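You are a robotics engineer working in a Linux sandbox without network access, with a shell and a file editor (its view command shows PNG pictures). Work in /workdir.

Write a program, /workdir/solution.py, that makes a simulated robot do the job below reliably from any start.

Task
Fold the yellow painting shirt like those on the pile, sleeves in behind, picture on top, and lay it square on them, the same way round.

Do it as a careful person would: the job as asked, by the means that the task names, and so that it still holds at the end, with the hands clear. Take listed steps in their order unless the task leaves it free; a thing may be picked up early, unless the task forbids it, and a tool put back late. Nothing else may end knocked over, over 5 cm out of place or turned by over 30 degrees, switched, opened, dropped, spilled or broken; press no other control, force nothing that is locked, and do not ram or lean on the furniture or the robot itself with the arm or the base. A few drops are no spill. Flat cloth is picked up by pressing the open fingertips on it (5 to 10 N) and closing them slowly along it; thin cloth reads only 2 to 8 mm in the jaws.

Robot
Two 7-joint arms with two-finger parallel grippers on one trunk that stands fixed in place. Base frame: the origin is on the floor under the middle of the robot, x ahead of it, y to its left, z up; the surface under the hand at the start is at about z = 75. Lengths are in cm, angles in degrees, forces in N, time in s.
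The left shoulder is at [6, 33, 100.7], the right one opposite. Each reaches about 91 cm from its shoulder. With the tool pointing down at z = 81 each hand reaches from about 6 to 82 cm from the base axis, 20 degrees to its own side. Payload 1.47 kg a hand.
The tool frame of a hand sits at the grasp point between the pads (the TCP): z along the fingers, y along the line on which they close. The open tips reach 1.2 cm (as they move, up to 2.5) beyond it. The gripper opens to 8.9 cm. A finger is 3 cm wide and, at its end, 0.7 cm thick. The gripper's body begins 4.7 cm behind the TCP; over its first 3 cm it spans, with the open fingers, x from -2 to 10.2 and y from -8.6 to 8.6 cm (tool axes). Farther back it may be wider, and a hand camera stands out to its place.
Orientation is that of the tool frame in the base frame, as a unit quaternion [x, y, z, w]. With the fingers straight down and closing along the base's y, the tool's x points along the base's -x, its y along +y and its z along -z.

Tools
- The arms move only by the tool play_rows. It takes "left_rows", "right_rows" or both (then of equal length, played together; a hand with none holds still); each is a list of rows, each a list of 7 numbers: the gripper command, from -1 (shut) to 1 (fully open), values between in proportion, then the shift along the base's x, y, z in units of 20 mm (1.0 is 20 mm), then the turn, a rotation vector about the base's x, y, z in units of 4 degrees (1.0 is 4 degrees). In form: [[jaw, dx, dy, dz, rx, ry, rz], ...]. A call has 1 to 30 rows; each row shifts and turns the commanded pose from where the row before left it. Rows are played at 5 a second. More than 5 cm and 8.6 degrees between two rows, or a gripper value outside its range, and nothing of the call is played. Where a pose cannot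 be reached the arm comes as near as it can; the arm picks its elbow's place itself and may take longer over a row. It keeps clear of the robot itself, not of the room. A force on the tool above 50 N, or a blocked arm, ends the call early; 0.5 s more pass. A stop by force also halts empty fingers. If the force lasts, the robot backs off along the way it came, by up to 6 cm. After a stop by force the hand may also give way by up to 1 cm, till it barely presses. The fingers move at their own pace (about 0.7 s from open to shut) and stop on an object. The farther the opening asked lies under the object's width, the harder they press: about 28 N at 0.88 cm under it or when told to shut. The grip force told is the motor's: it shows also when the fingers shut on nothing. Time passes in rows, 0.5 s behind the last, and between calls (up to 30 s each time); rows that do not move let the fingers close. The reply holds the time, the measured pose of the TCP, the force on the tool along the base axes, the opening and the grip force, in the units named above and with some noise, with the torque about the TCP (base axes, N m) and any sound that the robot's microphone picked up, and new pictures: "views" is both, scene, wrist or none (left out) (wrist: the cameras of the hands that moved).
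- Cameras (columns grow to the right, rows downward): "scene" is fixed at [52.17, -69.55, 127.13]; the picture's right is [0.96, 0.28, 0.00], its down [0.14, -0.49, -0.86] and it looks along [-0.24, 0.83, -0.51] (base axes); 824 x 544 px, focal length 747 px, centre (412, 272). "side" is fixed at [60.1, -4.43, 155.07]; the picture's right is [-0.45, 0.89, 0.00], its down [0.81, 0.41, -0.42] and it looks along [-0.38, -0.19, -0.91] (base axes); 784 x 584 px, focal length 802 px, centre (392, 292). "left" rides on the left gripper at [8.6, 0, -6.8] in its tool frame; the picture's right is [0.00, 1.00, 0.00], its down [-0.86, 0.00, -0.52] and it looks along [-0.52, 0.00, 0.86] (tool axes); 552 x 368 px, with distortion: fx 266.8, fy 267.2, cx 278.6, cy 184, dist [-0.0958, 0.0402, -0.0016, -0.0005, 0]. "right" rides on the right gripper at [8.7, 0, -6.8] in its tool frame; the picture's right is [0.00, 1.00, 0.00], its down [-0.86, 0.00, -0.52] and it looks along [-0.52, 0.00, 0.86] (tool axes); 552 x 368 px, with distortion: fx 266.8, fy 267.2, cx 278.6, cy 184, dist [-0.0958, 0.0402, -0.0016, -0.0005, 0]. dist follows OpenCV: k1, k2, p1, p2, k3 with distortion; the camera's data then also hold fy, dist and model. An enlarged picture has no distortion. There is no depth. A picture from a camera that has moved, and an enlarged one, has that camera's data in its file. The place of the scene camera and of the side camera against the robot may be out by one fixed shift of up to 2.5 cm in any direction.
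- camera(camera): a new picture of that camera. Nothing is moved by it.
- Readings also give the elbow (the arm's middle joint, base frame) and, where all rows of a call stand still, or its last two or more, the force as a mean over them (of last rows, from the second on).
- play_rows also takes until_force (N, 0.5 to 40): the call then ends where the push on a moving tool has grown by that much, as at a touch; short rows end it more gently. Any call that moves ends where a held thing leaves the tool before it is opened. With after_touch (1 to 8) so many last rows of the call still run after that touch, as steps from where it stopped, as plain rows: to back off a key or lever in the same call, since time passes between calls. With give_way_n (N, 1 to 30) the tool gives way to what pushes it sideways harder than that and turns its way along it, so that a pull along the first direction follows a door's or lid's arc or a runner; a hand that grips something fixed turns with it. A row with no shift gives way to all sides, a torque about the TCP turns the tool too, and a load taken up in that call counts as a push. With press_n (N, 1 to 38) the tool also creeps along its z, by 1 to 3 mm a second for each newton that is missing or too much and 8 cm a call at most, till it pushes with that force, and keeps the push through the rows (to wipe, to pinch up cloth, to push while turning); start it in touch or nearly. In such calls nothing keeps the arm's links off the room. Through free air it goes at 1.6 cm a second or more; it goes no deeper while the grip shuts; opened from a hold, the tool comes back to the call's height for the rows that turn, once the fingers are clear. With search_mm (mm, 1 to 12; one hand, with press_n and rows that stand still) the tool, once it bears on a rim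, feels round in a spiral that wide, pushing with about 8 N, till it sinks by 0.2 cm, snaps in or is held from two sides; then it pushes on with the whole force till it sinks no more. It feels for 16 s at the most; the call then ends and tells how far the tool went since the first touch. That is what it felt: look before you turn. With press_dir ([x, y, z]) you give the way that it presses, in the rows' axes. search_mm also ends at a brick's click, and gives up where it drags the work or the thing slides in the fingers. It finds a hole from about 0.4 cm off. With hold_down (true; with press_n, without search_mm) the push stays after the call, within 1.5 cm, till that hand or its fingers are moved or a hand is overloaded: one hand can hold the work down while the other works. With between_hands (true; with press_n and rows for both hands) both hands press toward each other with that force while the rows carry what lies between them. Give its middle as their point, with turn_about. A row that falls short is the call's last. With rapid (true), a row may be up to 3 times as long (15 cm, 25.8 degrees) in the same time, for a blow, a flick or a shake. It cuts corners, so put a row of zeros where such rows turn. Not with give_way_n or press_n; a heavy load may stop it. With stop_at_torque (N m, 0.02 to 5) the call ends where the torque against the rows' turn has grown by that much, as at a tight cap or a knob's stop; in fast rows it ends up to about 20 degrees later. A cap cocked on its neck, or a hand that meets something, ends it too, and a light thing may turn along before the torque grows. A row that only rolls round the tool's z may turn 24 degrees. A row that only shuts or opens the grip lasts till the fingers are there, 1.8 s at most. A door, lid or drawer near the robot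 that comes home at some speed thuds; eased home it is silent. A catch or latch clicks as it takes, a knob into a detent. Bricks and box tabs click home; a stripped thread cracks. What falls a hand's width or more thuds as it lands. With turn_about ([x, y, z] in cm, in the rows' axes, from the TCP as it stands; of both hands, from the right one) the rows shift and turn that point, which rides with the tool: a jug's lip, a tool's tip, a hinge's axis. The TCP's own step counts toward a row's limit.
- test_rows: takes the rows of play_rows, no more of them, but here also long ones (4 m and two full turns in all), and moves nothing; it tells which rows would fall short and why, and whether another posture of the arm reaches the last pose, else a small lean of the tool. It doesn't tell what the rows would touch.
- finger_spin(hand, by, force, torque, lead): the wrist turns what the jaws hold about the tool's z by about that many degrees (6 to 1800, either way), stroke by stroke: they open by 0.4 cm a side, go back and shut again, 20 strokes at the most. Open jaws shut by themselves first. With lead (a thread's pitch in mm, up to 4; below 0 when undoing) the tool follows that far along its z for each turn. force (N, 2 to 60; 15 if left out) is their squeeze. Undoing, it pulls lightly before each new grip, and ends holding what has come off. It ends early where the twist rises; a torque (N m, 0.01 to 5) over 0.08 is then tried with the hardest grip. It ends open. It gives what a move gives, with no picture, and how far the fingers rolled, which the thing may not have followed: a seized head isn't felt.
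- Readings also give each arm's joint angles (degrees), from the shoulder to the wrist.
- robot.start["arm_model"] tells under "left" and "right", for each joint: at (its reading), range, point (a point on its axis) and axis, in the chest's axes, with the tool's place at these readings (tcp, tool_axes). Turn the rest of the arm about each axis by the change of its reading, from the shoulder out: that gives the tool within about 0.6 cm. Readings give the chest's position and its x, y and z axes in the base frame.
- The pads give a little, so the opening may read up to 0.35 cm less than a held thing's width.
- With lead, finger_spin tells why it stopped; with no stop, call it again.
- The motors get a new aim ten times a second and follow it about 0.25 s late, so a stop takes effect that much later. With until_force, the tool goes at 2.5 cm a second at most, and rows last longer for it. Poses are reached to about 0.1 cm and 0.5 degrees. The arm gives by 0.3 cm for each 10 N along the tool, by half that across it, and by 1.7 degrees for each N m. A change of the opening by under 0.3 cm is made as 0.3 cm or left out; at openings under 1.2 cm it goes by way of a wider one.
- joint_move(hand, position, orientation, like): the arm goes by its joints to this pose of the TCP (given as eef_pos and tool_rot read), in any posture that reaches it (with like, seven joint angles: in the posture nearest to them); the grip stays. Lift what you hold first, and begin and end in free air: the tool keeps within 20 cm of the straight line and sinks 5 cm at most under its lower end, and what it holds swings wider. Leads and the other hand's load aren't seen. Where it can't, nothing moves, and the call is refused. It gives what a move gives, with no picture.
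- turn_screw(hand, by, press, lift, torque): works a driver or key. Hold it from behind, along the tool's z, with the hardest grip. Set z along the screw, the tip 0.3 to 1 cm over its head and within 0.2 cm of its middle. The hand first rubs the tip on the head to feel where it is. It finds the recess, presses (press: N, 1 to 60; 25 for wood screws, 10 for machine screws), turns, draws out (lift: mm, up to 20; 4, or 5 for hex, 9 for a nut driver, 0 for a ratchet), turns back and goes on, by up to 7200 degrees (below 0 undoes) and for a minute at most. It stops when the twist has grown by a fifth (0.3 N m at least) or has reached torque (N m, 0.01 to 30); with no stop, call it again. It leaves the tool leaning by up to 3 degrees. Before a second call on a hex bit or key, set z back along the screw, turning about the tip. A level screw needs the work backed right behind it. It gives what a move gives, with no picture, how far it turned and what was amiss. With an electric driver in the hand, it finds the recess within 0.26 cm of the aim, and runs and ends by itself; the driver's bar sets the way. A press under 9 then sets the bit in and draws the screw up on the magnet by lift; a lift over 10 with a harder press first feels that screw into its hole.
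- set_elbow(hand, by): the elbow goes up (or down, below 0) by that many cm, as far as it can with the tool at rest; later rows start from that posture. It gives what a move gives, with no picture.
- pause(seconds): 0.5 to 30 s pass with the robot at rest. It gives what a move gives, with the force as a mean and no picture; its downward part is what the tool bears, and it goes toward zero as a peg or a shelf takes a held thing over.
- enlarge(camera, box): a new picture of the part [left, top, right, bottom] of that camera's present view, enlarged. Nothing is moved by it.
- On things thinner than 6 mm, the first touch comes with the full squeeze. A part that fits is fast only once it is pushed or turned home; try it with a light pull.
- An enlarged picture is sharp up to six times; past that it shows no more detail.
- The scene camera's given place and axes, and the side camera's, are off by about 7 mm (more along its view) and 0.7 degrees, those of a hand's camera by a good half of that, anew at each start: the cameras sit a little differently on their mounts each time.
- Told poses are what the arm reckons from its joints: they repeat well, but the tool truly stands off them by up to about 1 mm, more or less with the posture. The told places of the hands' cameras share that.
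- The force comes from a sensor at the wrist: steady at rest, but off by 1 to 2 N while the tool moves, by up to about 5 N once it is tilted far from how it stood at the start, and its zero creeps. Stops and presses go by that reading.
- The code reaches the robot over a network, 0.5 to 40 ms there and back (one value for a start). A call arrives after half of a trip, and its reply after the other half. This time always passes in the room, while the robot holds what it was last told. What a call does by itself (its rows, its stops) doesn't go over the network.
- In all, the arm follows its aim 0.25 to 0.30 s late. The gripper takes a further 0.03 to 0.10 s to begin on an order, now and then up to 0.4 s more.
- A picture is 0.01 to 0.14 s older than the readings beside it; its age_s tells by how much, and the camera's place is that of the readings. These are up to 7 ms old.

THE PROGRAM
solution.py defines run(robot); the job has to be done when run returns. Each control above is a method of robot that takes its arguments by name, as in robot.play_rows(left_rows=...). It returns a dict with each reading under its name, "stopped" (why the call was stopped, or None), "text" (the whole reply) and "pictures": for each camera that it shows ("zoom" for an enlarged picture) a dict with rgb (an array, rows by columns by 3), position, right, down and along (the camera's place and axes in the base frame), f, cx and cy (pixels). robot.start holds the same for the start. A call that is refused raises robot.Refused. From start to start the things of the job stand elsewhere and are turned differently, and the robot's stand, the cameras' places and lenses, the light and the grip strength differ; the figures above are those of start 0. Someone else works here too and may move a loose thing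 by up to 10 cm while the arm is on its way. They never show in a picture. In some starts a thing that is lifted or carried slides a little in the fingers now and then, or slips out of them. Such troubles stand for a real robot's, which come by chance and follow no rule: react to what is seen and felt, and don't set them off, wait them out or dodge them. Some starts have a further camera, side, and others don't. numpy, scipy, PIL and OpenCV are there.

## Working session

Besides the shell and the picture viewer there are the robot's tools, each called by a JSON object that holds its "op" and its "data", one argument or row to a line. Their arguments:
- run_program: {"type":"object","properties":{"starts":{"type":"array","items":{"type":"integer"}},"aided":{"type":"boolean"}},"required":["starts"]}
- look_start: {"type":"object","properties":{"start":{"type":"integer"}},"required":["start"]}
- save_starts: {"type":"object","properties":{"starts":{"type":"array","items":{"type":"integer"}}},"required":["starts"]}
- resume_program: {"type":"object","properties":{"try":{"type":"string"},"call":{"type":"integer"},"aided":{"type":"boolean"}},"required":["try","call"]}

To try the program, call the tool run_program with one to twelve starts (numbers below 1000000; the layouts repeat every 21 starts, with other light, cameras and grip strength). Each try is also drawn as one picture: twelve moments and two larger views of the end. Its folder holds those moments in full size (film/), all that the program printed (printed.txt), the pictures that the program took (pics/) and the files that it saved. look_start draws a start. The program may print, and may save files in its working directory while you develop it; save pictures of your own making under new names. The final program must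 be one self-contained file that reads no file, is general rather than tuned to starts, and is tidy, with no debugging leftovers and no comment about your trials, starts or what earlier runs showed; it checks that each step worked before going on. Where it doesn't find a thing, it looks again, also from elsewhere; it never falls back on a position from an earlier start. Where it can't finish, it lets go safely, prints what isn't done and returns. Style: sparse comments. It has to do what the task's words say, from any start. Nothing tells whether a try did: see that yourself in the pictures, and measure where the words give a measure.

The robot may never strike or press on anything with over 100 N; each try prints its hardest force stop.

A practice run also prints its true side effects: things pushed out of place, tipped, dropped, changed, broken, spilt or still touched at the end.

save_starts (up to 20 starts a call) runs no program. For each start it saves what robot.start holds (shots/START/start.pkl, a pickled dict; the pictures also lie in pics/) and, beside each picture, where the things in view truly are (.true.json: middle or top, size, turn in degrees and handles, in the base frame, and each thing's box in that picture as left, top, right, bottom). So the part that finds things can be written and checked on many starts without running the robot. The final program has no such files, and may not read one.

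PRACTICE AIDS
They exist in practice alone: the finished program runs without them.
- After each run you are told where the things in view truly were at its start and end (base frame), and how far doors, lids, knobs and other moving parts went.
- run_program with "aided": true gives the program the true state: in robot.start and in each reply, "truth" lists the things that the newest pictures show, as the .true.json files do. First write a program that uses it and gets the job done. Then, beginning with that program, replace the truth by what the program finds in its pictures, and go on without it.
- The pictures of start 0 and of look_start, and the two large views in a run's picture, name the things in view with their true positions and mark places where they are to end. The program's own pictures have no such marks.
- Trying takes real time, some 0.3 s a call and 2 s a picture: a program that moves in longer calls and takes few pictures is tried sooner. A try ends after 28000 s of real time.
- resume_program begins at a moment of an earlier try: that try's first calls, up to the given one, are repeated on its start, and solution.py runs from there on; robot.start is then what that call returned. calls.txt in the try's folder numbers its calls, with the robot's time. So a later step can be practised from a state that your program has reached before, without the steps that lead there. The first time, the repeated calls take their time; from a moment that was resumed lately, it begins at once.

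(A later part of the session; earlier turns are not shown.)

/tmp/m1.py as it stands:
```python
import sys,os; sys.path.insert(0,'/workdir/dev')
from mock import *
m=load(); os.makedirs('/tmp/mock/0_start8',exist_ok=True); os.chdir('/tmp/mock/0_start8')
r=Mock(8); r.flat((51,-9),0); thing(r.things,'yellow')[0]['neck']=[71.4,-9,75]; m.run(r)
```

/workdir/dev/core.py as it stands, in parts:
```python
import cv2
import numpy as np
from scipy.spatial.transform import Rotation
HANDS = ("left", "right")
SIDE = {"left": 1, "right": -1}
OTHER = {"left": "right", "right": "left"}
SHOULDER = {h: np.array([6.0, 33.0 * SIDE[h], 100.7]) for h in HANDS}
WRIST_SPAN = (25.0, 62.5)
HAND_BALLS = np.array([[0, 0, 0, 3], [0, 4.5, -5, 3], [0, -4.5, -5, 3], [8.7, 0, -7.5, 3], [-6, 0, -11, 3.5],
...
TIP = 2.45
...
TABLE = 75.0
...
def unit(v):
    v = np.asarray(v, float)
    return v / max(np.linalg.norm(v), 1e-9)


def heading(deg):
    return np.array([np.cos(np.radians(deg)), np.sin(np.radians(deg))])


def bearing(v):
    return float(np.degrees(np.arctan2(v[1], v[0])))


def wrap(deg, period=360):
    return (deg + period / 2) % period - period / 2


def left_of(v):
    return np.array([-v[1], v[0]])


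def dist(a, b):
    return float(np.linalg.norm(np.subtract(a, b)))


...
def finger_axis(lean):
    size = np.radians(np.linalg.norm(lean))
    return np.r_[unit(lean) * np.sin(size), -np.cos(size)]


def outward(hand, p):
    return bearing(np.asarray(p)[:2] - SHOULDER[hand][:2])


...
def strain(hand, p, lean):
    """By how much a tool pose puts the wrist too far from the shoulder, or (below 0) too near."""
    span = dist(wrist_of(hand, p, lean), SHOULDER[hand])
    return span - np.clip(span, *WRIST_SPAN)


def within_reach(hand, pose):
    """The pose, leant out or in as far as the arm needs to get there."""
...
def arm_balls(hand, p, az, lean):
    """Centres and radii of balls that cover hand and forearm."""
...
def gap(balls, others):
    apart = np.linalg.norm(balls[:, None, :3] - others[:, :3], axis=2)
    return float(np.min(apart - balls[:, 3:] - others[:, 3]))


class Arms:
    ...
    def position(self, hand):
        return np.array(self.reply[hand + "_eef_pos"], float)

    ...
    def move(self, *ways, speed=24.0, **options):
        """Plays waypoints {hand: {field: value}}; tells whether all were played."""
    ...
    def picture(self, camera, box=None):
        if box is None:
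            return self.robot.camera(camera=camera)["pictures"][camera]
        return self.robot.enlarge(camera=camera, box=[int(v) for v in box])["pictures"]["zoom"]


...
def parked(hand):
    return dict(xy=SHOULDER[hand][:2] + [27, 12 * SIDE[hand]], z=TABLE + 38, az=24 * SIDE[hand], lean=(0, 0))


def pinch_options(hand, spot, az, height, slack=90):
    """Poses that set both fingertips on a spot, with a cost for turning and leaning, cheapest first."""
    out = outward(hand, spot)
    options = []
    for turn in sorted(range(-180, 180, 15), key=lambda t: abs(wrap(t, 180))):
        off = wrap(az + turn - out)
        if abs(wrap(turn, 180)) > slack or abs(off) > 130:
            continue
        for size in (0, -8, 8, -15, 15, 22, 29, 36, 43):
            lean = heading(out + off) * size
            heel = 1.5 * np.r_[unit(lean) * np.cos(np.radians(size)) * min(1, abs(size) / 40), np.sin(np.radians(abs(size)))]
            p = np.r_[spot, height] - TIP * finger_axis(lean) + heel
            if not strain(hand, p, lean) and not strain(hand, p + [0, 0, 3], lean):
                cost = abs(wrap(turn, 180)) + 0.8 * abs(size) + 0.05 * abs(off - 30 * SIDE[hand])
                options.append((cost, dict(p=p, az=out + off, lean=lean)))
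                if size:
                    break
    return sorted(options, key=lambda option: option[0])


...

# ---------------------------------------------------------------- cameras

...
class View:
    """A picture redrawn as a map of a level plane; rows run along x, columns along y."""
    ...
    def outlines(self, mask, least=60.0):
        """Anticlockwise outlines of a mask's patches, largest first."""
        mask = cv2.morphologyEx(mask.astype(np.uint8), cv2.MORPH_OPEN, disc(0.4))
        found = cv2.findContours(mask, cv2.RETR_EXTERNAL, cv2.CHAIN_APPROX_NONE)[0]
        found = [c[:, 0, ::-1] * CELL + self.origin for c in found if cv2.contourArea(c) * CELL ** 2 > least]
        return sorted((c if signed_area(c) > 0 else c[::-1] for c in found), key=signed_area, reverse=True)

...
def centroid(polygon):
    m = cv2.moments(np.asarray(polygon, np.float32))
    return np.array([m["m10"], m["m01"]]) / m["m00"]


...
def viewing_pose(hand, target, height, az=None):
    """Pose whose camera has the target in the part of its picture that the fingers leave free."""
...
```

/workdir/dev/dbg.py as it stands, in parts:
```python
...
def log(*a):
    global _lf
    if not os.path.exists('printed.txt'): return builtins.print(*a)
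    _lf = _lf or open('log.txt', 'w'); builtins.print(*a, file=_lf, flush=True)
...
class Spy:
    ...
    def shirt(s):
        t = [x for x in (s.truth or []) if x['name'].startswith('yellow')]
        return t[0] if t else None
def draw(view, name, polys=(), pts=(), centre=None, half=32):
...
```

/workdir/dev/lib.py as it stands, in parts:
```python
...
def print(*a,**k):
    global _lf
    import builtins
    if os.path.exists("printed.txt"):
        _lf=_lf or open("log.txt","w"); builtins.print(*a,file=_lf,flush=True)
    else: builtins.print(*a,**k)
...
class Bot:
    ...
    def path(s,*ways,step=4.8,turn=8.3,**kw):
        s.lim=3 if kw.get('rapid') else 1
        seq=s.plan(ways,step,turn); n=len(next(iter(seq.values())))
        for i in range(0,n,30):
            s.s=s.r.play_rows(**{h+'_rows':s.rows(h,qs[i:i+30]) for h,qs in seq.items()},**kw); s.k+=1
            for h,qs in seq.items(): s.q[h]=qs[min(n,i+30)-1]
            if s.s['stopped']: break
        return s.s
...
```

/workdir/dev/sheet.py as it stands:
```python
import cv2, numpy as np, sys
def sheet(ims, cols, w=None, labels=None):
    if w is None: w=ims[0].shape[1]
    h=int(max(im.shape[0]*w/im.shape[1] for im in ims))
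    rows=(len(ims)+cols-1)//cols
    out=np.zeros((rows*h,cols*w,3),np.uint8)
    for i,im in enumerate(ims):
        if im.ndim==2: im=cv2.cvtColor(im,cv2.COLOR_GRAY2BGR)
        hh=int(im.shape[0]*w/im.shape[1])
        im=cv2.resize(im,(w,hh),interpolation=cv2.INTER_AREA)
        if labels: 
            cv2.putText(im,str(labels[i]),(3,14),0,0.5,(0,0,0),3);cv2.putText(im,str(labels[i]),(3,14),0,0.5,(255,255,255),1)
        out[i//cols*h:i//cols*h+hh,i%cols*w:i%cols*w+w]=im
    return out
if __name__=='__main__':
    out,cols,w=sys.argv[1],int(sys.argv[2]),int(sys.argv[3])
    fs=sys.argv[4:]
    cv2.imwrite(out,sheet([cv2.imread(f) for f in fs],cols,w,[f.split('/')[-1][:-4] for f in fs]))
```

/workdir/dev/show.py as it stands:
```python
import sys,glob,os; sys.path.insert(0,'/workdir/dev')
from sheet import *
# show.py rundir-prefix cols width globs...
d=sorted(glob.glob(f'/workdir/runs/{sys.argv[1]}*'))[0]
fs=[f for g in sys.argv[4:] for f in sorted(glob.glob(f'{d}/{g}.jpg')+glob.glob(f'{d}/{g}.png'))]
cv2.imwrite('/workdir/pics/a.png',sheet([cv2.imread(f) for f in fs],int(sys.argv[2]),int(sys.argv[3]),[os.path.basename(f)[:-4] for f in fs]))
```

```bash
cd /workdir && python3 - <<'E'
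s=open('dev/core.py').read()
a=s.index("def pinch_options"); b=s.index("# ---------------------------------------------------------------- cameras")
s=s[:a]+'''def pinch_options(hand, grip, height, slack):
    """Poses in which the shut fingertips stand on a grip (spot, way inward), with their cost, cheapest first."""
    spot, inward = grip
    out = outward(hand, spot)
    options = []
    for turn in range(-180, 180, 15):
        off = wrap(bearing(inward) + 90 + turn - out)
        if abs(wrap(turn, 180)) > slack or abs(off) > 130:
            continue
        for size in (0, -8, 8, -15, 15, 22, 29, 36, 43):
            lean = heading(out + off) * size
            tilt = np.radians(abs(size))
            heel = 1.5 * np.r_[unit(lean) * np.cos(tilt) * min(1, abs(size) / 40), np.sin(tilt)]
            p = np.r_[spot, height] - TIP * finger_axis(lean) + heel
            if not strain(hand, p, lean) and not strain(hand, p + [0, 0, 3], lean):
                cost = 0.6 * abs(wrap(turn, 180)) + 0.7 * abs(size) + 0.05 * abs(off - 30 * SIDE[hand])
                options.append((cost, dict(p=p, az=out + off, lean=lean)))
                if size > 0:
                    break
    return sorted(options, key=lambda option: option[0])


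def clearance(poses):
    if len(poses) < 2:
        return np.inf
    reached = [within_reach(h, np.r_[pose["p"], pose["az"], pose["lean"], 0]) for h, pose in poses.items()]
    return gap(*[arm_balls(h, pose[:3], pose[3], pose[4:6]) for h, pose in zip(poses, reached)])


def plan_pinch(grips, height=TABLE, slack=75):
    """Cost and poses for {hand: grip}, with the two arms clear of each other."""
    options = [[(cost, {h: pose}) for cost, pose in pinch_options(h, grip, height, slack)] for h, grip in grips.items()]
    if len(options) == 2:
        options = [sorted(((a + b, {**p, **q}) for a, p in options[0] for b, q in options[1]), key=lambda o: o[0])]
    for cost, poses in options[0][:200]:
        if clearance(poses) > 2:
            return cost, poses
    return np.inf, None


'''+s[b:]
open('dev/core.py','w').write(s)
E
cat > dev/f2.py <<'E'

HEM = 31.6
class Frame:
    def __init__(self, origin, along):
        self.origin, self.u = np.asarray(origin, float), unit(along)
        self.v = left_of(self.u)
    def world(self, points):
        return self.origin + np.asarray(points, float) @ [self.u, self.v]
    def local(self, points):
        return (np.asarray(points, float) - self.origin) @ np.transpose([self.u, self.v])
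def settle(frame, outline):
    for _ in range(3):
        a, b = frame.local(outline).T
        lines = [np.polyfit(a[m], b[m], 1) for m in ((a > 4) & (a < 20) & (abs(b - s * HEM / 2) < 3) for s in (1, -1))]
        slope, shift = np.mean(lines, 0)
        frame = Frame(frame.world([np.median(a[(abs(a) < 3) & (abs(b) < 12)]), shift]), frame.u + slope * frame.v)
    return frame
class Job:
    def __init__(self, robot):
        self.arms = Arms(robot); self.robot = robot; self.nv = 0; self.arms.picture('right')
        self.pile = dict(centre=[48.8, -54.3, 78.1], yaw=-96.0)
    def look(self, where, height=55, box=(66, 0, 486, 280), half=30, z=0.4):
        a = self.arms
        h = 'left' if where[1] > 0 else 'right'
        a.move({h: viewing_pose(h, where, height), OTHER[h]: parked(OTHER[h])})
        v = View(a.picture(h, box), where, TABLE + z)
        t = self.robot.shirt(); self.nv += 1
        draw(v, f'v{self.nv:02d}', [], t['own_corners'] + [t['neck']] if t else [], where, half)
        log('LOOK', self.nv, 'call', self.robot.k, t and {k: t[k] for k in t if k not in ('name', 'box', 'centre')})
        return min(v.outlines(v.cloth), key=lambda c: dist(centroid(c), where))
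    def pinch(self, grips, w=3.8, press=7, rows=4, height=TABLE):
        a = self.arms
        plans = []
        for hs in ([HANDS, HANDS[::-1]] if len(grips) == 2 else [['right']]):
            cost, poses = plan_pinch(dict(zip(hs, grips)), height)
            plans.append((cost, hs, poses))
        cost, hs, poses = min(plans, key=lambda p: p[0])
        log('pinch', cost, {h: (p['p'], round(p['az']), p['lean']) for h, p in poses.items()})
        sweep = {}
        for h, (spot, inward) in zip(hs, grips):
            line = heading(poses[h]['az'] + 90)
            sweep[h] = np.r_[line * np.sign(line @ inward) * w / 2, 0]
        a.move({h: dict(p, p=p['p'] - sweep[h] + [0, 0, 8], w=w) for h, p in poses.items()}, {**{h: dict(by=[0, 0, -7.6]) for h in hs}, 'speed': 14})
        a.move({**{h: {} for h in poses}, 'rows': 2}, {**{h: dict(w=0, by=sweep[h]) for h in hs}, 'rows': rows}, {**{h: {} for h in poses}, 'rows': 1}, press_n=press)
        return hs
    def arc(self, hs, targets, ends, n=10):
        a = self.arms
        p0 = {h: a.position(h) for h in hs}
        ways = []
        for s in np.linspace(0, 1, n + 1)[1:]:
            way = {'rows': 1}
            for h, t, e in zip(hs, targets, ends):
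                k = (1 - np.cos(np.pi * s)) / 2 * 0.6 + 0.4 * s
                way[h] = dict(xy=p0[h][:2] + (t - p0[h][:2]) * k, z=p0[h][2] + e * s + 0.38 * dist(t, p0[h][:2]) * np.sin(np.pi * s) ** 0.8)
            ways.append(way)
        a.move(*ways)
        for h in hs: a.picture(h)
        on = {h: np.r_[unit(t - p0[h][:2]), 0] for h, t in zip(hs, targets)}
        a.move({**{h: dict(w=2.4, by=on[h] * 0.3) for h in hs}, 'rows': 2}, {**{h: dict(by=on[h] * 3 + [0, 0, 0.6]) for h in hs}, 'rows': 2}, {h: dict(by=[0, 0, 8]) for h in hs})
@guarded
def run(robot):
    j = Job(robot); a = j.arms
    t = robot.shirt(); A, B = np.array(t['own_corners'])[:2, :2]; N = np.array(t['neck'][:2])
    f = Frame((A + B) / 2, N - (A + B) / 2); mid = f.world([21, 0])
    c = j.look(mid); f = settle(f, c); log(f.origin, f.u * 100)
    W = 19.0; D = 3.0
    for s in (1, -1):
        p = f.local(c) * [1, s]
        low = p[p[:, 0] < 6]; corner = low[np.argmax(low[:, 1] - 0.4 * low[:, 0])]
        top = p[p[:, 0] > 20]; tip = top[top[:, 1] > top[:, 1].max() - 0.6].mean(0)
        G = np.array([corner + [1.6, -D], tip + [0, -D + 0.3]]); T = G * [1, -1] + [0, W]
        log('G', G, T)
        hs = j.pinch([(f.world(g * [1, s]), -s * f.v) for g in G])
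        j.arc(hs, f.world(T * [1, s]), [0.7, 1.0 if s > 0 else 2.0])
        c = j.look(mid); p = f.local(c)
        log('widths', [(k, p[abs(p[:, 0] - k) < 1, 1].min().round(1), p[abs(p[:, 0] - k) < 1, 1].max().round(1)) for k in range(2, 41, 6)], 'u', p[:, 0].min(), p[:, 0].max())
    L = p[:, 0].max(); line = L - 22.3
    G = np.array([[p[(abs(p[:, 1] - q) < 1.5) & (p[:, 0] < 8), 0].mean() + D, q] for q in (7.2, -7.2)])
    hs = j.pinch([(f.world(g), f.u) for g in G])
    j.arc(hs, f.world(G * [-1, 1] + [2 * line - 1.5, 0]), [2.5, 2.5], n=16)
    c = j.look(f.world([30, 0]), 45, (126, 20, 426, 220), z=1.5); p = f.local(c); log('pack', p.min(0), p.max(0))
    mv = (p[:, 1].min() + p[:, 1].max()) / 2
    hs = j.pinch([(f.world([p[:, 0].min() + D, mv]), f.u)], height=TABLE + .5)
    P = np.array(j.pile['centre'][:2]); pu = heading(j.pile['yaw'] + 90); u = f.u
    az = a.pose['right'][3]
    a.move({'right': dict(by=np.r_[u * 5, 10])}, {'right': dict(by=np.r_[u * 8, 18])}, speed=14)
    a.picture('scene'); a.picture('side')
    turn = bearing(pu) - bearing(u); turn += 180 if az < outward('right', P) else -180
    top = 79.2 + TIP
    a.move({'right': dict(p=np.r_[P + pu * 15, top + 25], az=az + turn)})
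    a.picture('scene'); a.picture('side')
    a.move({'right': dict(p=np.r_[P + pu * 12, top + 21])}, {'right': dict(p=np.r_[P + pu * -6, top + 4])}, {'right': dict(p=np.r_[P + pu * (-11.45 + D), top + 1])}, speed=10)
    a.picture('scene')
    on = np.r_[-pu, 0]; h = 'right'
    a.move({h: dict(w=2.8, by=on * 0.3), 'rows': 2}, {h: dict(by=on * 3 + [0, 0, 0.6]), 'rows': 2}, {h: dict(by=[0, 0, 8])})
    j.look(P, 45, (126, 20, 426, 220), z=5)
    a.picture('scene')
E
cat dev/core.py dev/dbg.py dev/f2.py > solution.py; python3 /tmp/m1.py | cut -c1-200 | grep -v '^#.*\(arc\|look\)' | grep -v LOOK
```

```text
[30. -9.] [100.   0.]
G [[ 1.8 12.4]
 [32.4 20.7]] [[ 1.8  6.6]
 [32.4 -1.7]]
pinch 1.6997049395931016 {'right': (array([31.8,  3.4, 77.5]), 0, array([0., 0.])), 'left': (array([62.4, 11.7, 77.5]), 0, array([0., 0.]))}
#4 pinch t=9.2(+3.3,14r) R=0 |l [62.4 13.6 77.9] e=0.0 F[0 0 0] w=3.8000000000000003 J[16,38,4,97,-3,46,21] |r [31.8  5.3 77.9] e=0.0 F[0 0 0] w=3.8000000000000003 J[50,17,5,130,-3,33,58] 
#5 pinch t=11.1(+1.9,7r) R=0 |l [62.4 11.7 77.9] e=0.0 F[0 0 0] w=0.3 J[18,39,3,95,-2,47,22] |r [31.8  3.4 77.8] e=0.0 F[0 0 0] w=0.3 J[51,15,4,134,-2,31,56] 
widths [(2, np.float64(-15.4), np.float64(15.4)), (8, np.float64(-15.4), np.float64(15.4)), (14, np.float64(-15.4), np.float64(15.4)), (20, np.float64(-15.4), np.float64(15.4)), (26, np.float64(-20.6)
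G [[ 1.8 12.4]
 [32.6 20.8]] [[ 1.8  6.6]
 [32.6 -1.8]]
pinch 3.0698938140529624 {'left': (array([ 31.8, -21.4,  77.5]), 0, array([0., 0.])), 'right': (array([ 62.6, -29.8,  77.5]), 0, array([0., 0.]))}
#12 pinch t=23.1(+4.3,19r) R=1 |l [ 31.8 -23.3  77.9] e=0.0 F[0 0 0] w=3.8000000000000003 J[61,42,5,89,-5,49,68] |r [ 62.6 -31.7  77.9] e=0.0 F[0 0 0] w=3.8000000000000003 J[4,33,-2,105,2,42,0] 
#13 pinch t=25.0(+1.9,7r) R=1 |l [ 31.8 -21.4  77.9] e=0.0 F[0 0 0] w=0.3 J[62,39,4,95,-3,47,67] |r [ 62.6 -29.8  77.9] e=0.0 F[0 0 0] w=0.3 J[5,33,-1,105,1,42,2] 
widths [(2, np.float64(-15.4), np.float64(15.4)), (8, np.float64(-15.4), np.float64(15.4)), (14, np.float64(-15.4), np.float64(15.4)), (20, np.float64(-15.4), np.float64(15.4)), (26, np.float64(-20.6)
Traceback (most recent call last):
  File "/workdir/solution.py", line 405, in run
    try: f(Spy(robot))
         ~^^^^^^^^^^^^
  File "/workdir/solution.py", line 487, in run
    hs = j.pinch([(f.world(g), f.u) for g in G])
  File "/workdir/solution.py", line 446, in pinch
    log('pinch', cost, {h: (p['p'], round(p['az']), p['lean']) for h, p in poses.items()})
                                                                           ^^^^^^^^^^^
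AttributeError: 'NoneType' object has no attribute 'items'

EXC AttributeError("'NoneType' object has no attribute 'items'")
```

```bash
cd /workdir && cat > /tmp/t.py <<'E'
exec(open('/workdir/dev/core.py').read())
np.set_printoptions(precision=1,suppress=True)
for x in (32,34,36,40,50):
  for half in (6.5,7.2,8):
    g={'left':(np.array([x,-9.5+half]),np.array([1.,0])),'right':(np.array([x,-9.5-half]),np.array([1.,0]))}
    o=[pinch_options(h,g[h],75,30) for h in HANDS]
    r=sorted([(a+b,clearance({'left':p,'right':q}),round(p['az']),p['lean'],round(q['az']),q['lean']) for a,p in o[0] for b,q in o[1]],key=lambda t:t[0])
    best=[t for t in r if t[1]>0][:1]
    print(x,half,len(r),best, max([t[1] for t in r],default=0))
E
python3 /tmp/t.py
```

```text
32 6.5 231 [(63.93295706474427, 0.210091385145736, -60, array([ 0., -0.]), 120, array([-14.5,  25.1]))] 0.9202360719151814
32 7.2 231 [(55.764436432345406, 0.1859909407833502, -75, array([ 0., -0.]), 120, array([-14.5,  25.1]))] 1.676953558920764
32 8 210 [(37.80980137478335, 0.5318321628618445, 75, array([-2.1, -7.7]), 75, array([-2.1, -7.7]))] 2.9268058798145677
34 6.5 483 [(53.28056259783604, 1.9816951679629824e-05, -90, array([-0.,  8.]), 105, array([-11.1,  41.5]))] 2.3006198606761767
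34 7.2 315 [(47.76079860255957, 0.6234682433742371, -90, array([ 0., -0.]), 105, array([-11.1,  41.5]))] 3.66854301481726
34 8 294 [(34.90151222732912, 0.5818091313761631, -90, array([ 0., -0.]), -60, array([-7.5, 13. ]))] 5.241146976131235
36 6.5 504 [] -0.10114956008903597
36 7.2 504 [(30.04382663194424, 0.181321958543454, -60, array([ 0., -0.]), -90, array([-0.,  8.]))] 1.201975881760534
36 8 483 [(30.016648910145836, 0.00576855557783329, -75, array([ 0., -0.]), -75, array([-2.1,  7.7]))] 2.2976375043017008
40 6.5 504 [] -0.10114956008903775
40 7.2 504 [(30.076946037775848, 0.1813219585434549, -60, array([ 0., -0.]), -90, array([-0.,  8.]))] 1.201975881760541
40 8 567 [(28.94628075858134, 0.5008127393594988, 75, array([-2.1, -7.7]), -90, array([-0.,  8.]))] 2.2976375043017008
50 6.5 648 [] -0.10114956008903597
50 7.2 648 [(30.17941282610014, 0.1813219585434549, -60, array([ 0., -0.]), -90, array([-0.,  8.]))] 1.201975881760541
50 8 648 [(20.075282129236193, 0.26637874968197117, 90, array([ 0., -8.]), -90, array([-0.,  8.]))] 2.2976375043017008
```

```bash
cd /workdir && sed -i 's/WRIST_SPAN = (25.0, 62.5)/WRIST_SPAN = (22.5, 62.5)/; s/for size in (0, -8, 8, -15, 15, 22, 29, 36, 43)/for size in (0, -8, 8, -15, 15, -21, 22, 29, 36, 43)/; s/if clearance(poses) > 2:/if clearance(poses) > 1:/' dev/core.py && sed -i 's/for q in (7.2, -7.2)/for q in (7.5, -7.5)/' dev/f2.py && cat dev/core.py dev/dbg.py dev/f2.py > solution.py; python3 /tmp/m1.py | cut -c1-200 | grep -v '^#.*\(arc\|look\)' | grep -v LOOK | tail -14
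```

```text
#13 pinch t=25.0(+1.9,7r) R=1 |l [ 31.8 -21.4  77.9] e=0.0 F[0 0 0] w=0.3 J[62,39,4,95,-3,47,67] |r [ 62.6 -29.8  77.9] e=0.0 F[0 0 0] w=0.3 J[5,33,-1,105,1,42,2] 
widths [(2, np.float64(-15.4), np.float64(15.4)), (8, np.float64(-15.4), np.float64(15.4)), (14, np.float64(-15.4), np.float64(15.4)), (20, np.float64(-15.4), np.float64(15.4)), (26, np.float64(-20.6)
Traceback (most recent call last):
  File "/workdir/solution.py", line 405, in run
    try: f(Spy(robot))
         ~^^^^^^^^^^^^
  File "/workdir/solution.py", line 487, in run
    hs = j.pinch([(f.world(g), f.u) for g in G])
  File "/workdir/solution.py", line 446, in pinch
    log('pinch', cost, {h: (p['p'], round(p['az']), p['lean']) for h, p in poses.items()})
                                                                           ^^^^^^^^^^^
AttributeError: 'NoneType' object has no attribute 'items'

EXC AttributeError("'NoneType' object has no attribute 'items'")
```

```bash
cd /workdir && python3 - <<'E'
s=open('dev/core.py').read()
a=s.index("def plan_pinch"); b=s.index("# ---------------------------------------------------------------- cameras")
s=s[:a]+'''def plan_pinch(grips, height=TABLE, slack=75):
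    """Cost and poses for {hand: grip}, with the two arms clear of each other."""
    options = [[(cost, {h: pose}, arm_balls(h, **pose)) for cost, pose in pinch_options(h, grip, height, slack)]
               for h, grip in grips.items()]
    for choice in sorted(itertools.product(*options), key=lambda choice: sum(option[0] for option in choice)):
        costs, poses, balls = zip(*choice)
        if len(choice) == 1 or gap(*balls) > 1:
            return sum(costs), {**poses[0], **poses[-1]}
    return np.inf, None


'''+s[b:]
s=s.replace("import cv2\n","import itertools\n\nimport cv2\n",1)
open('dev/core.py','w').write(s)
E
cat dev/core.py dev/dbg.py dev/f2.py > solution.py; time python3 /tmp/m1.py | cut -c1-200 | grep -v '^#.*\(arc\|look\)' | grep -v LOOK | tail -12
```

```text
widths [(2, np.float64(-15.4), np.float64(15.4)), (8, np.float64(-15.4), np.float64(15.4)), (14, np.float64(-15.4), np.float64(15.4)), (20, np.float64(-15.4), np.float64(15.4)), (26, np.float64(-20.4)
pinch 38.32383040733323 {'left': (array([33. , -1.5, 77.5]), -60, array([ 0., -0.])), 'right': (array([ 33. , -16.5,  77.6]), -75, array([-2.1,  7.7]))}
#20 pinch t=36.4(+3.9,17r) R=1 |l [31.4 -2.4 77.9] e=0.0 F[0 0 0] w=3.8000000000000003 J[49,13,5,136,-2,31,-4] |r [ 31.2 -17.   78. ] e=0.0 F[0 0 0] w=3.8000000000000003 J[30,-8,-1,163,16,27,90] 
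#21 pinch t=38.3(+1.9,7r) R=1 |l [33.  -1.5 77.9] e=0.0 F[0 0 0] w=0.3 J[49,14,3,136,-1,31,-7] |r [ 33.  -16.5  78. ] e=0.0 F[0 0 0] w=0.3 J[31,-5,-2,159,16,28,89] 
pack [  5.8 -23.2] [41.6 23.2]
pinch 4.1903396347217665 {'right': (array([38.8, -9. , 78. ]), 90, array([-0.,  0.]))}
#28 pinch t=49.9(+2.9,12r) R=1 |r [36.9 -9.  78.4] e=0.0 F[0 0 0] w=3.8000000000000003 J[36,6,2,145,0,29,-52] 
#29 pinch t=51.8(+1.9,7r) R=1 |r [38.8 -9.  78.3] e=0.0 F[0 0 0] w=0.3 J[35,8,1,142,0,30,-54] 
#30 run t=54.7(+2.9,12r) R=1 |r [ 51.8  -9.  106.3] e=0.0 F[0 0 0] w=0.3 J[29,8,-1,92,0,80,-62] 
#33 run t=60.0(+5.3,24r) R=2 |r [ 63.7 -55.9 106.7] e=0.0 F[0 0 0] w=0.3 J[-17,32,-7,57,4,90,73] 
#36 run t=64.1(+4.1,18r) R=2 |r [ 40.4 -53.4  82.7] e=0.0 F[0 0 0] w=0.3 J[-28,0,-3,143,0,36,65] 
#38 run t=65.8(+1.7,6r) R=2 |r [ 37.1 -53.1  91.2] e=0.0 F[0 0 0] w=2.8 J[-31,-16,-2,143,0,52,63] 
real	0m2.419s
user	0m2.316s
sys	0m0.343s
```

{"op": "resume_program", "data": {
  "try": "008_start8",
  "call": 36,
  "aided": true
}}

```text
start 8: the program ran to its end; ended at 194 s after 41 calls; force stops 0; side effects: none; picture: runs/012_start8/film.png
truly, at the start (base frame, cm): yellow painting shirt middle [38.5, -8.7, 77.6], its own corners (two of the hem, then the upper outer ends) [[39.9, -10.1, 75.1], [39.1, -3.4, 75.1], [38.5, 0.8, 75.5], [41.7, -18.1, 75.1]], the middle of its top edge [43.1, 1.8, 75.1], 24% lying open; folded painting shirt middle [48.8, -54.3, 78.1], turned -96.0 degrees; folded painting shirt middle [49.8, -54.6, 76.0], turned -99.0 degrees
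truly, at the end (base frame, cm): yellow painting shirt middle [50.8, -54.9, 81.0], its own corners (two of the hem, then the upper outer ends) [[56.3, -49.2, 79.3], [59.0, -63.2, 79.5], [54.1, -54.8, 82.4], [55.0, -53.3, 82.4]], the middle of its top edge [59.8, -56.3, 79.2], 28% lying open; folded painting shirt middle [48.7, -54.3, 78.1], turned -96.0 degrees; folded painting shirt middle [49.7, -54.6, 76.0], turned -99.0 degrees
```

```bash
cd /workdir; cut -c1-330 runs/012_start8/log.txt | sed 's/ J\[[^]]*\]//g; s/np.float64//g' | grep -v '^#[0-9]* look'; python3 dev/show.py 012 3 520 'v*'
```

```text
LOOK 1 call 3 {'corners': [[29.9, 6.2, 75.9], [30.0, -25.1, 76.0], [64.5, -30.6, 76.1], [65.6, 9.2, 75.6]], 'top_z': 78.0, 'own_corners': [[30.6, -25.4, 75.3], [29.9, 6.2, 75.9], [60.0, 10.2, 75.1], [61.7, -29.5, 75.1]], 'lies_open': 0.96, 'neck': [71.4, -9.3, 75.2]}
[29.3 -9.8] [100.  -1.]
G [[ 2.2 12.9]
 [31.6 18.4]] [[ 2.2  6.1]
 [31.6  0.6]]
pinch 1.312822960878978 {'left': (array([31.6,  3.1, 77.5]), -1, array([ 0., -0.])), 'right': (array([61. ,  8.3, 77.5]), -1, array([ 0., -0.]))}
#4 pinch t=124.6(+3.5,14r) R=8 |l [31.7  5.1 77.9] e=0.1 F[-0.1 -0.2 -0.2] w=3.84 |r [61.  10.2 77.9] e=0.1 F[0.3 0.7 5. ] w=3.75 
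#5 pinch t=126.5(+1.9,7r) R=20 |l [31.9  3.  77.7] e=0.3 F[-0.5  1.9  8.4] w=0.36 |r [61.1  8.5 77.9] e=0.2 F[0.  0.9 5.7] w=0.31 
#6 arc t=129.2(+2.7,10r) R=34 |l [31.4 -3.6 78.1] e=0.4 F[0.2 0.1 1.3] w=0.39 |r [60.8 -9.7 78.6] e=0.4 F[-0.3 -0.2  1.1] w=0.31 
#9 arc t=131.0(+1.8,6r) R=45 |l [31.2 -6.8 86.6] e=0.1 F[ 0.1  0.1 -0.3] w=2.35 |r [ 60.8 -12.9  87.1] e=0.1 F[ 0.2 -0.5  0.3] w=2.41 
LOOK 2 call 11 {'corners': [[29.7, -24.7, 76.1], [64.4, -30.5, 76.2], [71.0, -1.5, 75.7], [28.5, -0.5, 76.1]], 'top_z': 78.2, 'own_corners': [[30.2, -25.1, 75.4], [28.9, -6.2, 76.6], [59.0, -11.1, 76.4], [61.7, -29.6, 75.1]], 'lies_open': 0.72, 'neck': [71.3, -9.1, 75.2]}
widths [(2, (-15.5), (9.1)), (8, (-15.4), (9.2)), (14, (-15.6), (9.1)), (20, (-15.9), (8.9)), (26, (-20.6), (8.8)), (32, (-22.4), (8.8)), (38, (-18.3), (8.7))] u -1.3334327836024482 43.49900
G [[ 2.1 12.5]
 [30.8 19.5]] [[ 2.1  6.5]
 [30.8 -0.5]]
pinch 3.033841073962501 {'left': (array([ 31.3, -22.3,  77.5]), -1, array([ 0., -0.])), 'right': (array([ 59.9, -29.6,  77.5]), -1, array([ 0., -0.]))}
#12 pinch t=139.5(+5.2,19r) R=60 |l [ 31.2 -24.1  77.9] e=0.1 F[0.2 0.  0.1] w=3.89 |r [ 59.9 -31.4  78. ] e=0.1 F[-0.1 -0.2  1.2] w=3.81 
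#13 pinch t=141.5(+2.0,7r) R=71 |l [ 31.3 -22.5  77.7] e=0.4 F[-0.3 -1.2  6.2] w=0.36 |r [ 60.  -29.6  77.9] e=0.2 F[ 0.  -1.5  6.8] w=0.36 
#14 arc t=144.8(+3.3,10r) R=91 |l [ 31.3 -16.1  78. ] e=0.4 F[ 0.  -0.9  2.7] w=0.36 |r [59.9 -9.5 79.5] e=0.4 F[-0.2 -0.2  0.4] w=0.36 
#17 arc t=146.8(+2.0,6r) R=105 |l [ 31.2 -12.7  86.5] e=0.2 F[ 0.2  0.2 -0.2] w=2.35 |r [59.8 -6.2 88.1] e=0.1 F[-0.3  0.   0. ] w=2.41 
LOOK 3 call 19 {'corners': [[28.4, -17.5, 76.0], [68.9, -19.6, 76.5], [71.0, -1.7, 75.7], [28.8, 0.0, 76.1]], 'top_z': 79.0, 'own_corners': [[28.9, -13.4, 76.7], [29.1, -5.7, 76.6], [58.9, -10.9, 75.9], [61.0, -9.9, 77.6]], 'lies_open': 0.53, 'neck': [71.2, -9.4, 75.2]}
widths [(2, (-8.3), (9.7)), (8, (-8.6), (9.8)), (14, (-9.2), (9.5)), (20, (-9.3), (9.1)), (26, (-9.4), (9.0)), (32, (-10.0), (8.8)), (38, (-10.3), (8.5))] u -1.1858750959162143 43.4990046667
pinch 23.121355470441188 {'left': (array([31.5, -2.3, 77.5]), -106, array([-0., -0.])), 'right': (array([ 34.9, -17.4,  77.6]), -91, array([0.1, 8. ]))}
#20 pinch t=155.6(+4.6,20r) R=115 |l [29.7 -1.9 77.9] e=0.1 F[-0.1 -0.4  2.6] w=3.89 |r [ 33.  -17.3  78. ] e=0.1 F[-0.3 -0.3  0.8] w=3.75 
#21 pinch t=157.6(+2.0,7r) R=125 |l [31.5 -2.5 77.9] e=0.1 F[-0.6  1.1  6.9] w=0.36 |r [ 34.9 -17.2  77.7] e=0.4 F[-1.6 -0.5  6.7] w=0.36 
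#22 arc t=161.6(+4.0,16r) R=142 |l [68.1 -2.5 80.1] e=0.3 F[0.1 0.1 0.6] w=0.31 |r [ 64.4 -17.6  80. ] e=0.2 F[-0.6  0.1  0.5] w=0.36 
#25 arc t=164.2(+2.6,6r) R=153 |l [71.4 -2.4 88.7] e=0.1 F[0.5 0.2 0.3] w=2.35 |r [ 67.7 -17.7  88.6] e=0.0 F[-0.3  0.1  0.1] w=2.41 
LOOK 4 call 27 {'corners': [[50.9, -17.9, 77.7], [68.8, -19.8, 76.4], [70.6, -0.6, 77.4], [51.0, -0.2, 75.7]], 'top_z': 80.8, 'own_corners': [[63.4, -15.7, 79.8], [69.8, -4.3, 78.5], [59.0, -10.8, 76.0], [61.4, -9.6, 77.1]], 'lies_open': 0.28, 'neck': [71.2, -9.6, 75.2]}
pack [ 21.2 -10.1] [43.2  9.9]
pinch 4.314054869714909 {'right': (array([ 53.5, -10.1,  78. ]), -91, array([-0., -0.]))}
#28 pinch t=172.7(+4.4,18r) R=162 |r [ 51.6 -10.2  78.4] e=0.1 F[ 0.  -0.3  0.9] w=3.75 
#29 pinch t=174.6(+1.9,7r) R=173 |r [ 53.5 -10.1  77.8] e=0.5 F[-1.9  0.   6.2] w=0.36 
#30 run t=178.4(+3.8,12r) R=188 |r [ 66.5 -10.1 105.5] e=0.3 F[-0.1 -0.2 -0.2] w=0.36 
#33 run t=183.4(+5.0,22r) R=209 |r [ 63.6 -56.  106.7] e=0.1 F[-0.2  0.1  0.1] w=0.36 
#36 run t=187.9(+4.5,18r) R=231 |r [ 40.4 -53.5  82.6] e=0.1 F[ 1.2 -0.9  3. ] w=0.36 
#38 run t=189.7(+1.8,6r) R=240 |r [ 37.  -53.1  91.2] e=0.1 F[-0.4 -0.3  0.7] w=2.8 
LOOK 5 call 40 {'corners': [[41.3, -46.2, 80.4], [41.8, -63.0, 80.3], [57.8, -65.0, 78.9], [60.2, -46.5, 80.0]], 'top_z': 83.9, 'own_corners': [[56.3, -49.2, 79.3], [59.0, -63.2, 79.5], [54.1, -54.8, 82.4], [55.0, -53.3, 82.4]], 'lies_open': 0.28, 'neck': [59.8, -56.3, 79.2]}
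```

View /workdir/pics/a.png

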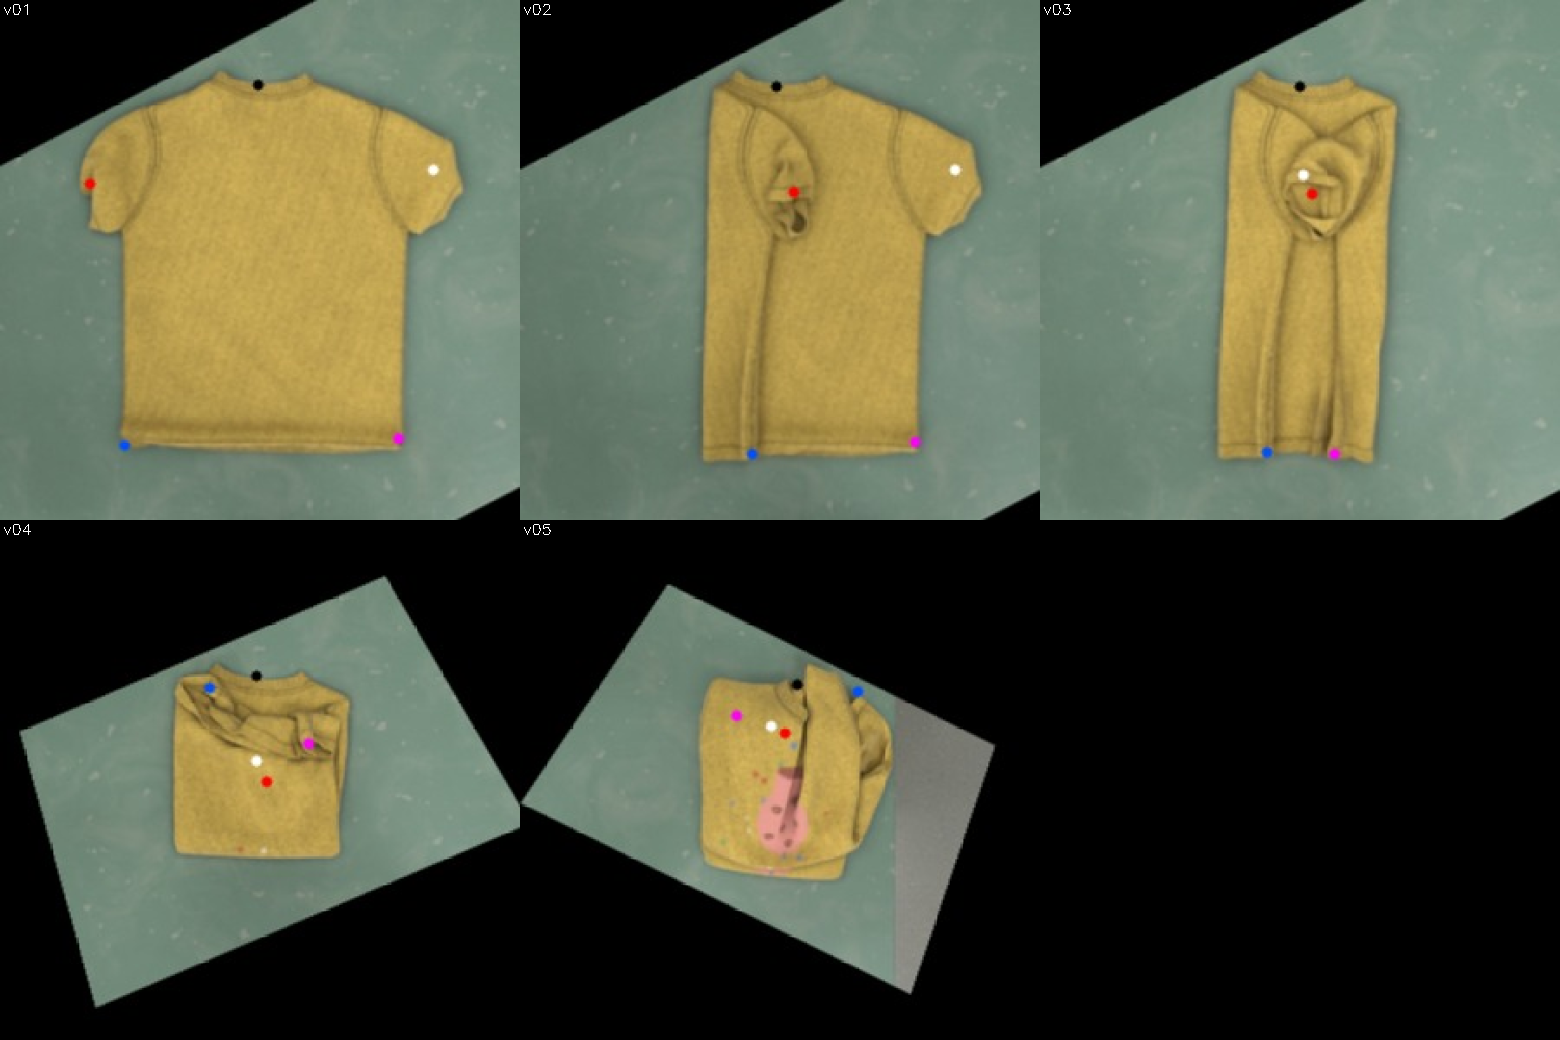

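```bash
cd /workdir; python3 dev/show.py 012 3 560 p007 p008 p023 p024 p031 p032 p034 p037 p040
```

```text
(no output)
```

View /workdir/pics/a.png

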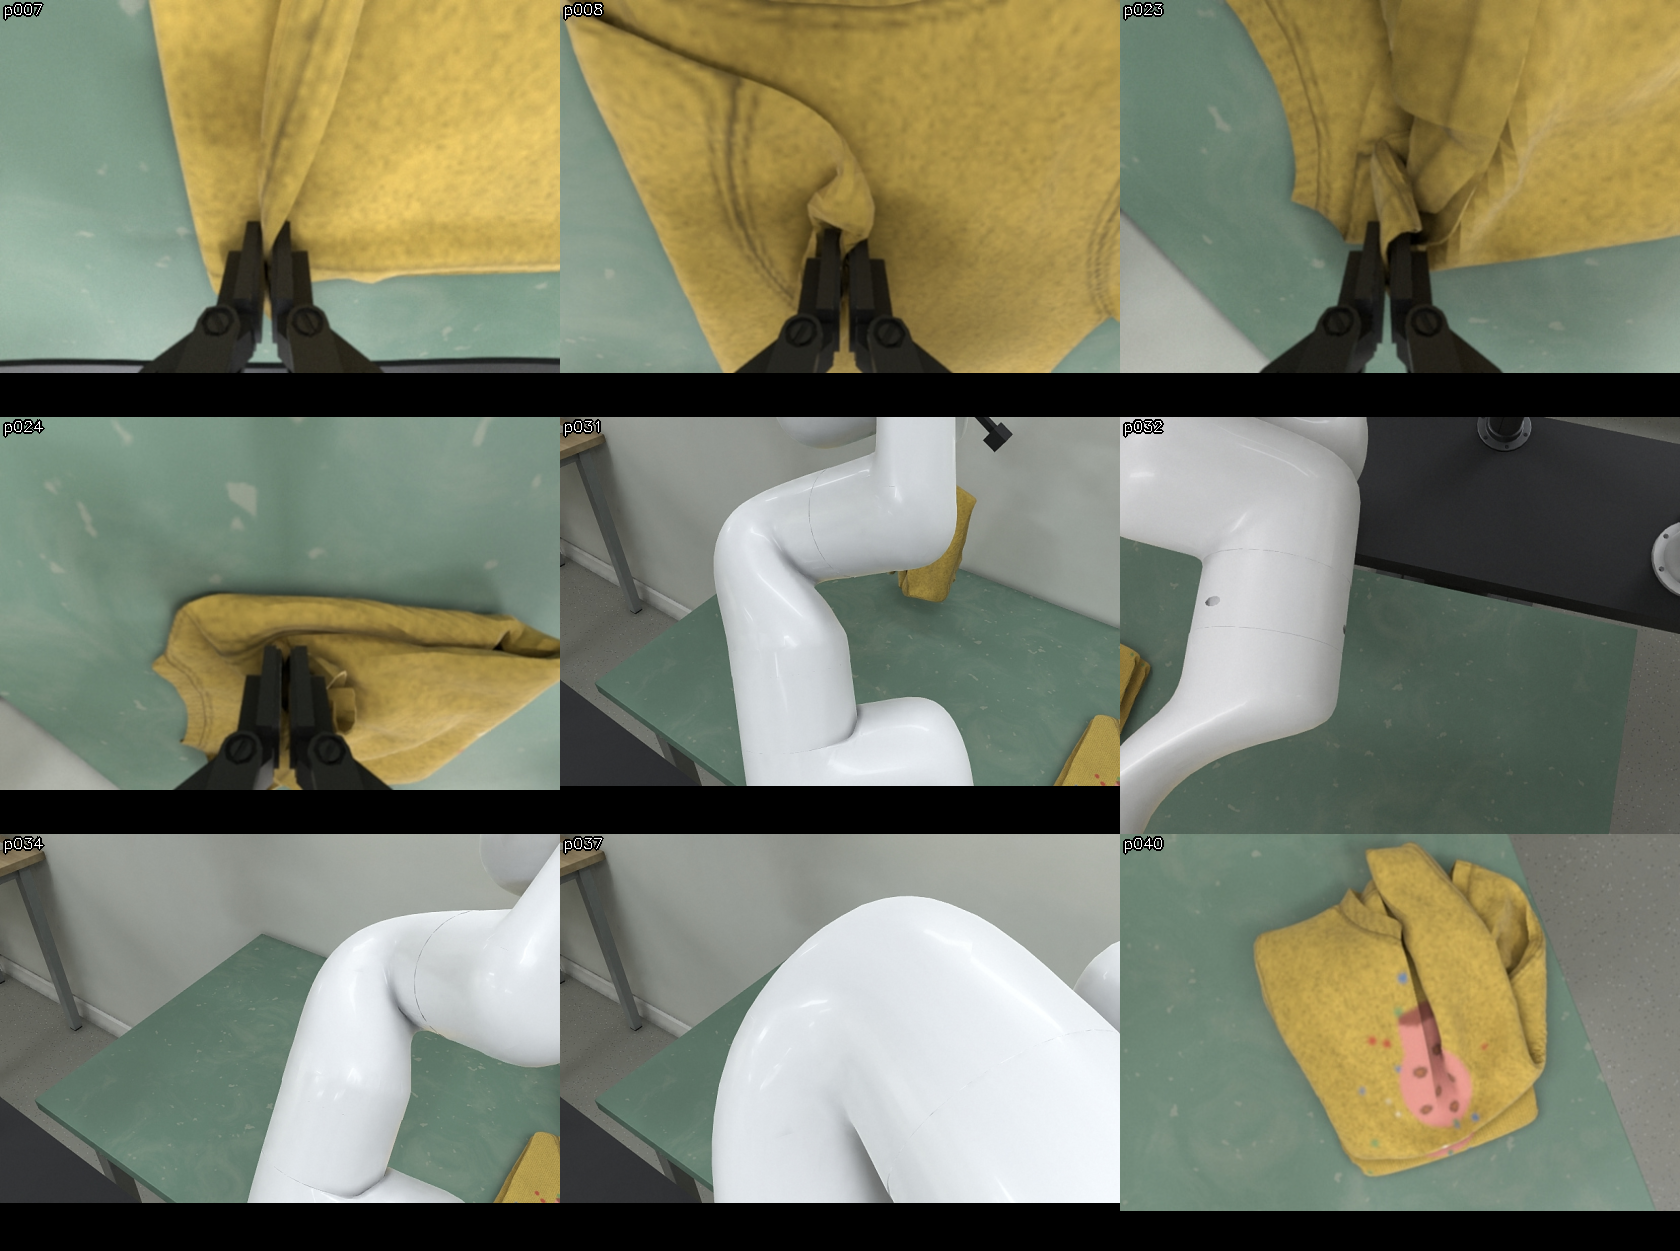

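```bash
cd /workdir; python3 - <<'E'
import sys,glob; sys.path.insert(0,'/workdir/dev')
from sheet import *
R='/workdir/runs/012_start8/'
def crop(f,b): 
    im=cv2.imread(f); return cv2.resize(im[b[1]:b[3],b[0]:b[2]],(800,540),interpolation=cv2.INTER_CUBIC)
print([ (f[-8:],cv2.imread(f).shape) for f in sorted(glob.glob(R+'p0*.jpg'))][:8])
ims=[crop(R+'p011.jpg',(230,20,400,135)),crop(R+'p019.jpg',(230,30,400,145)),crop(R+'p023.jpg',(130,60,460,283)),crop(R+'p027.jpg',(210,70,440,225))]
cv2.imwrite('/workdir/pics/a.png',sheet(ims,2,800,list('abcd')))
E
```

```text
[('p001.jpg', (368, 552, 3)), ('p003.jpg', (372, 552, 3)), ('p007.jpg', (368, 552, 3)), ('p008.jpg', (368, 552, 3)), ('p011.jpg', (372, 552, 3)), ('p015.jpg', (368, 552, 3)), ('p016.jpg', (368, 552, 3)), ('p019.jpg', (372, 552, 3))]
```

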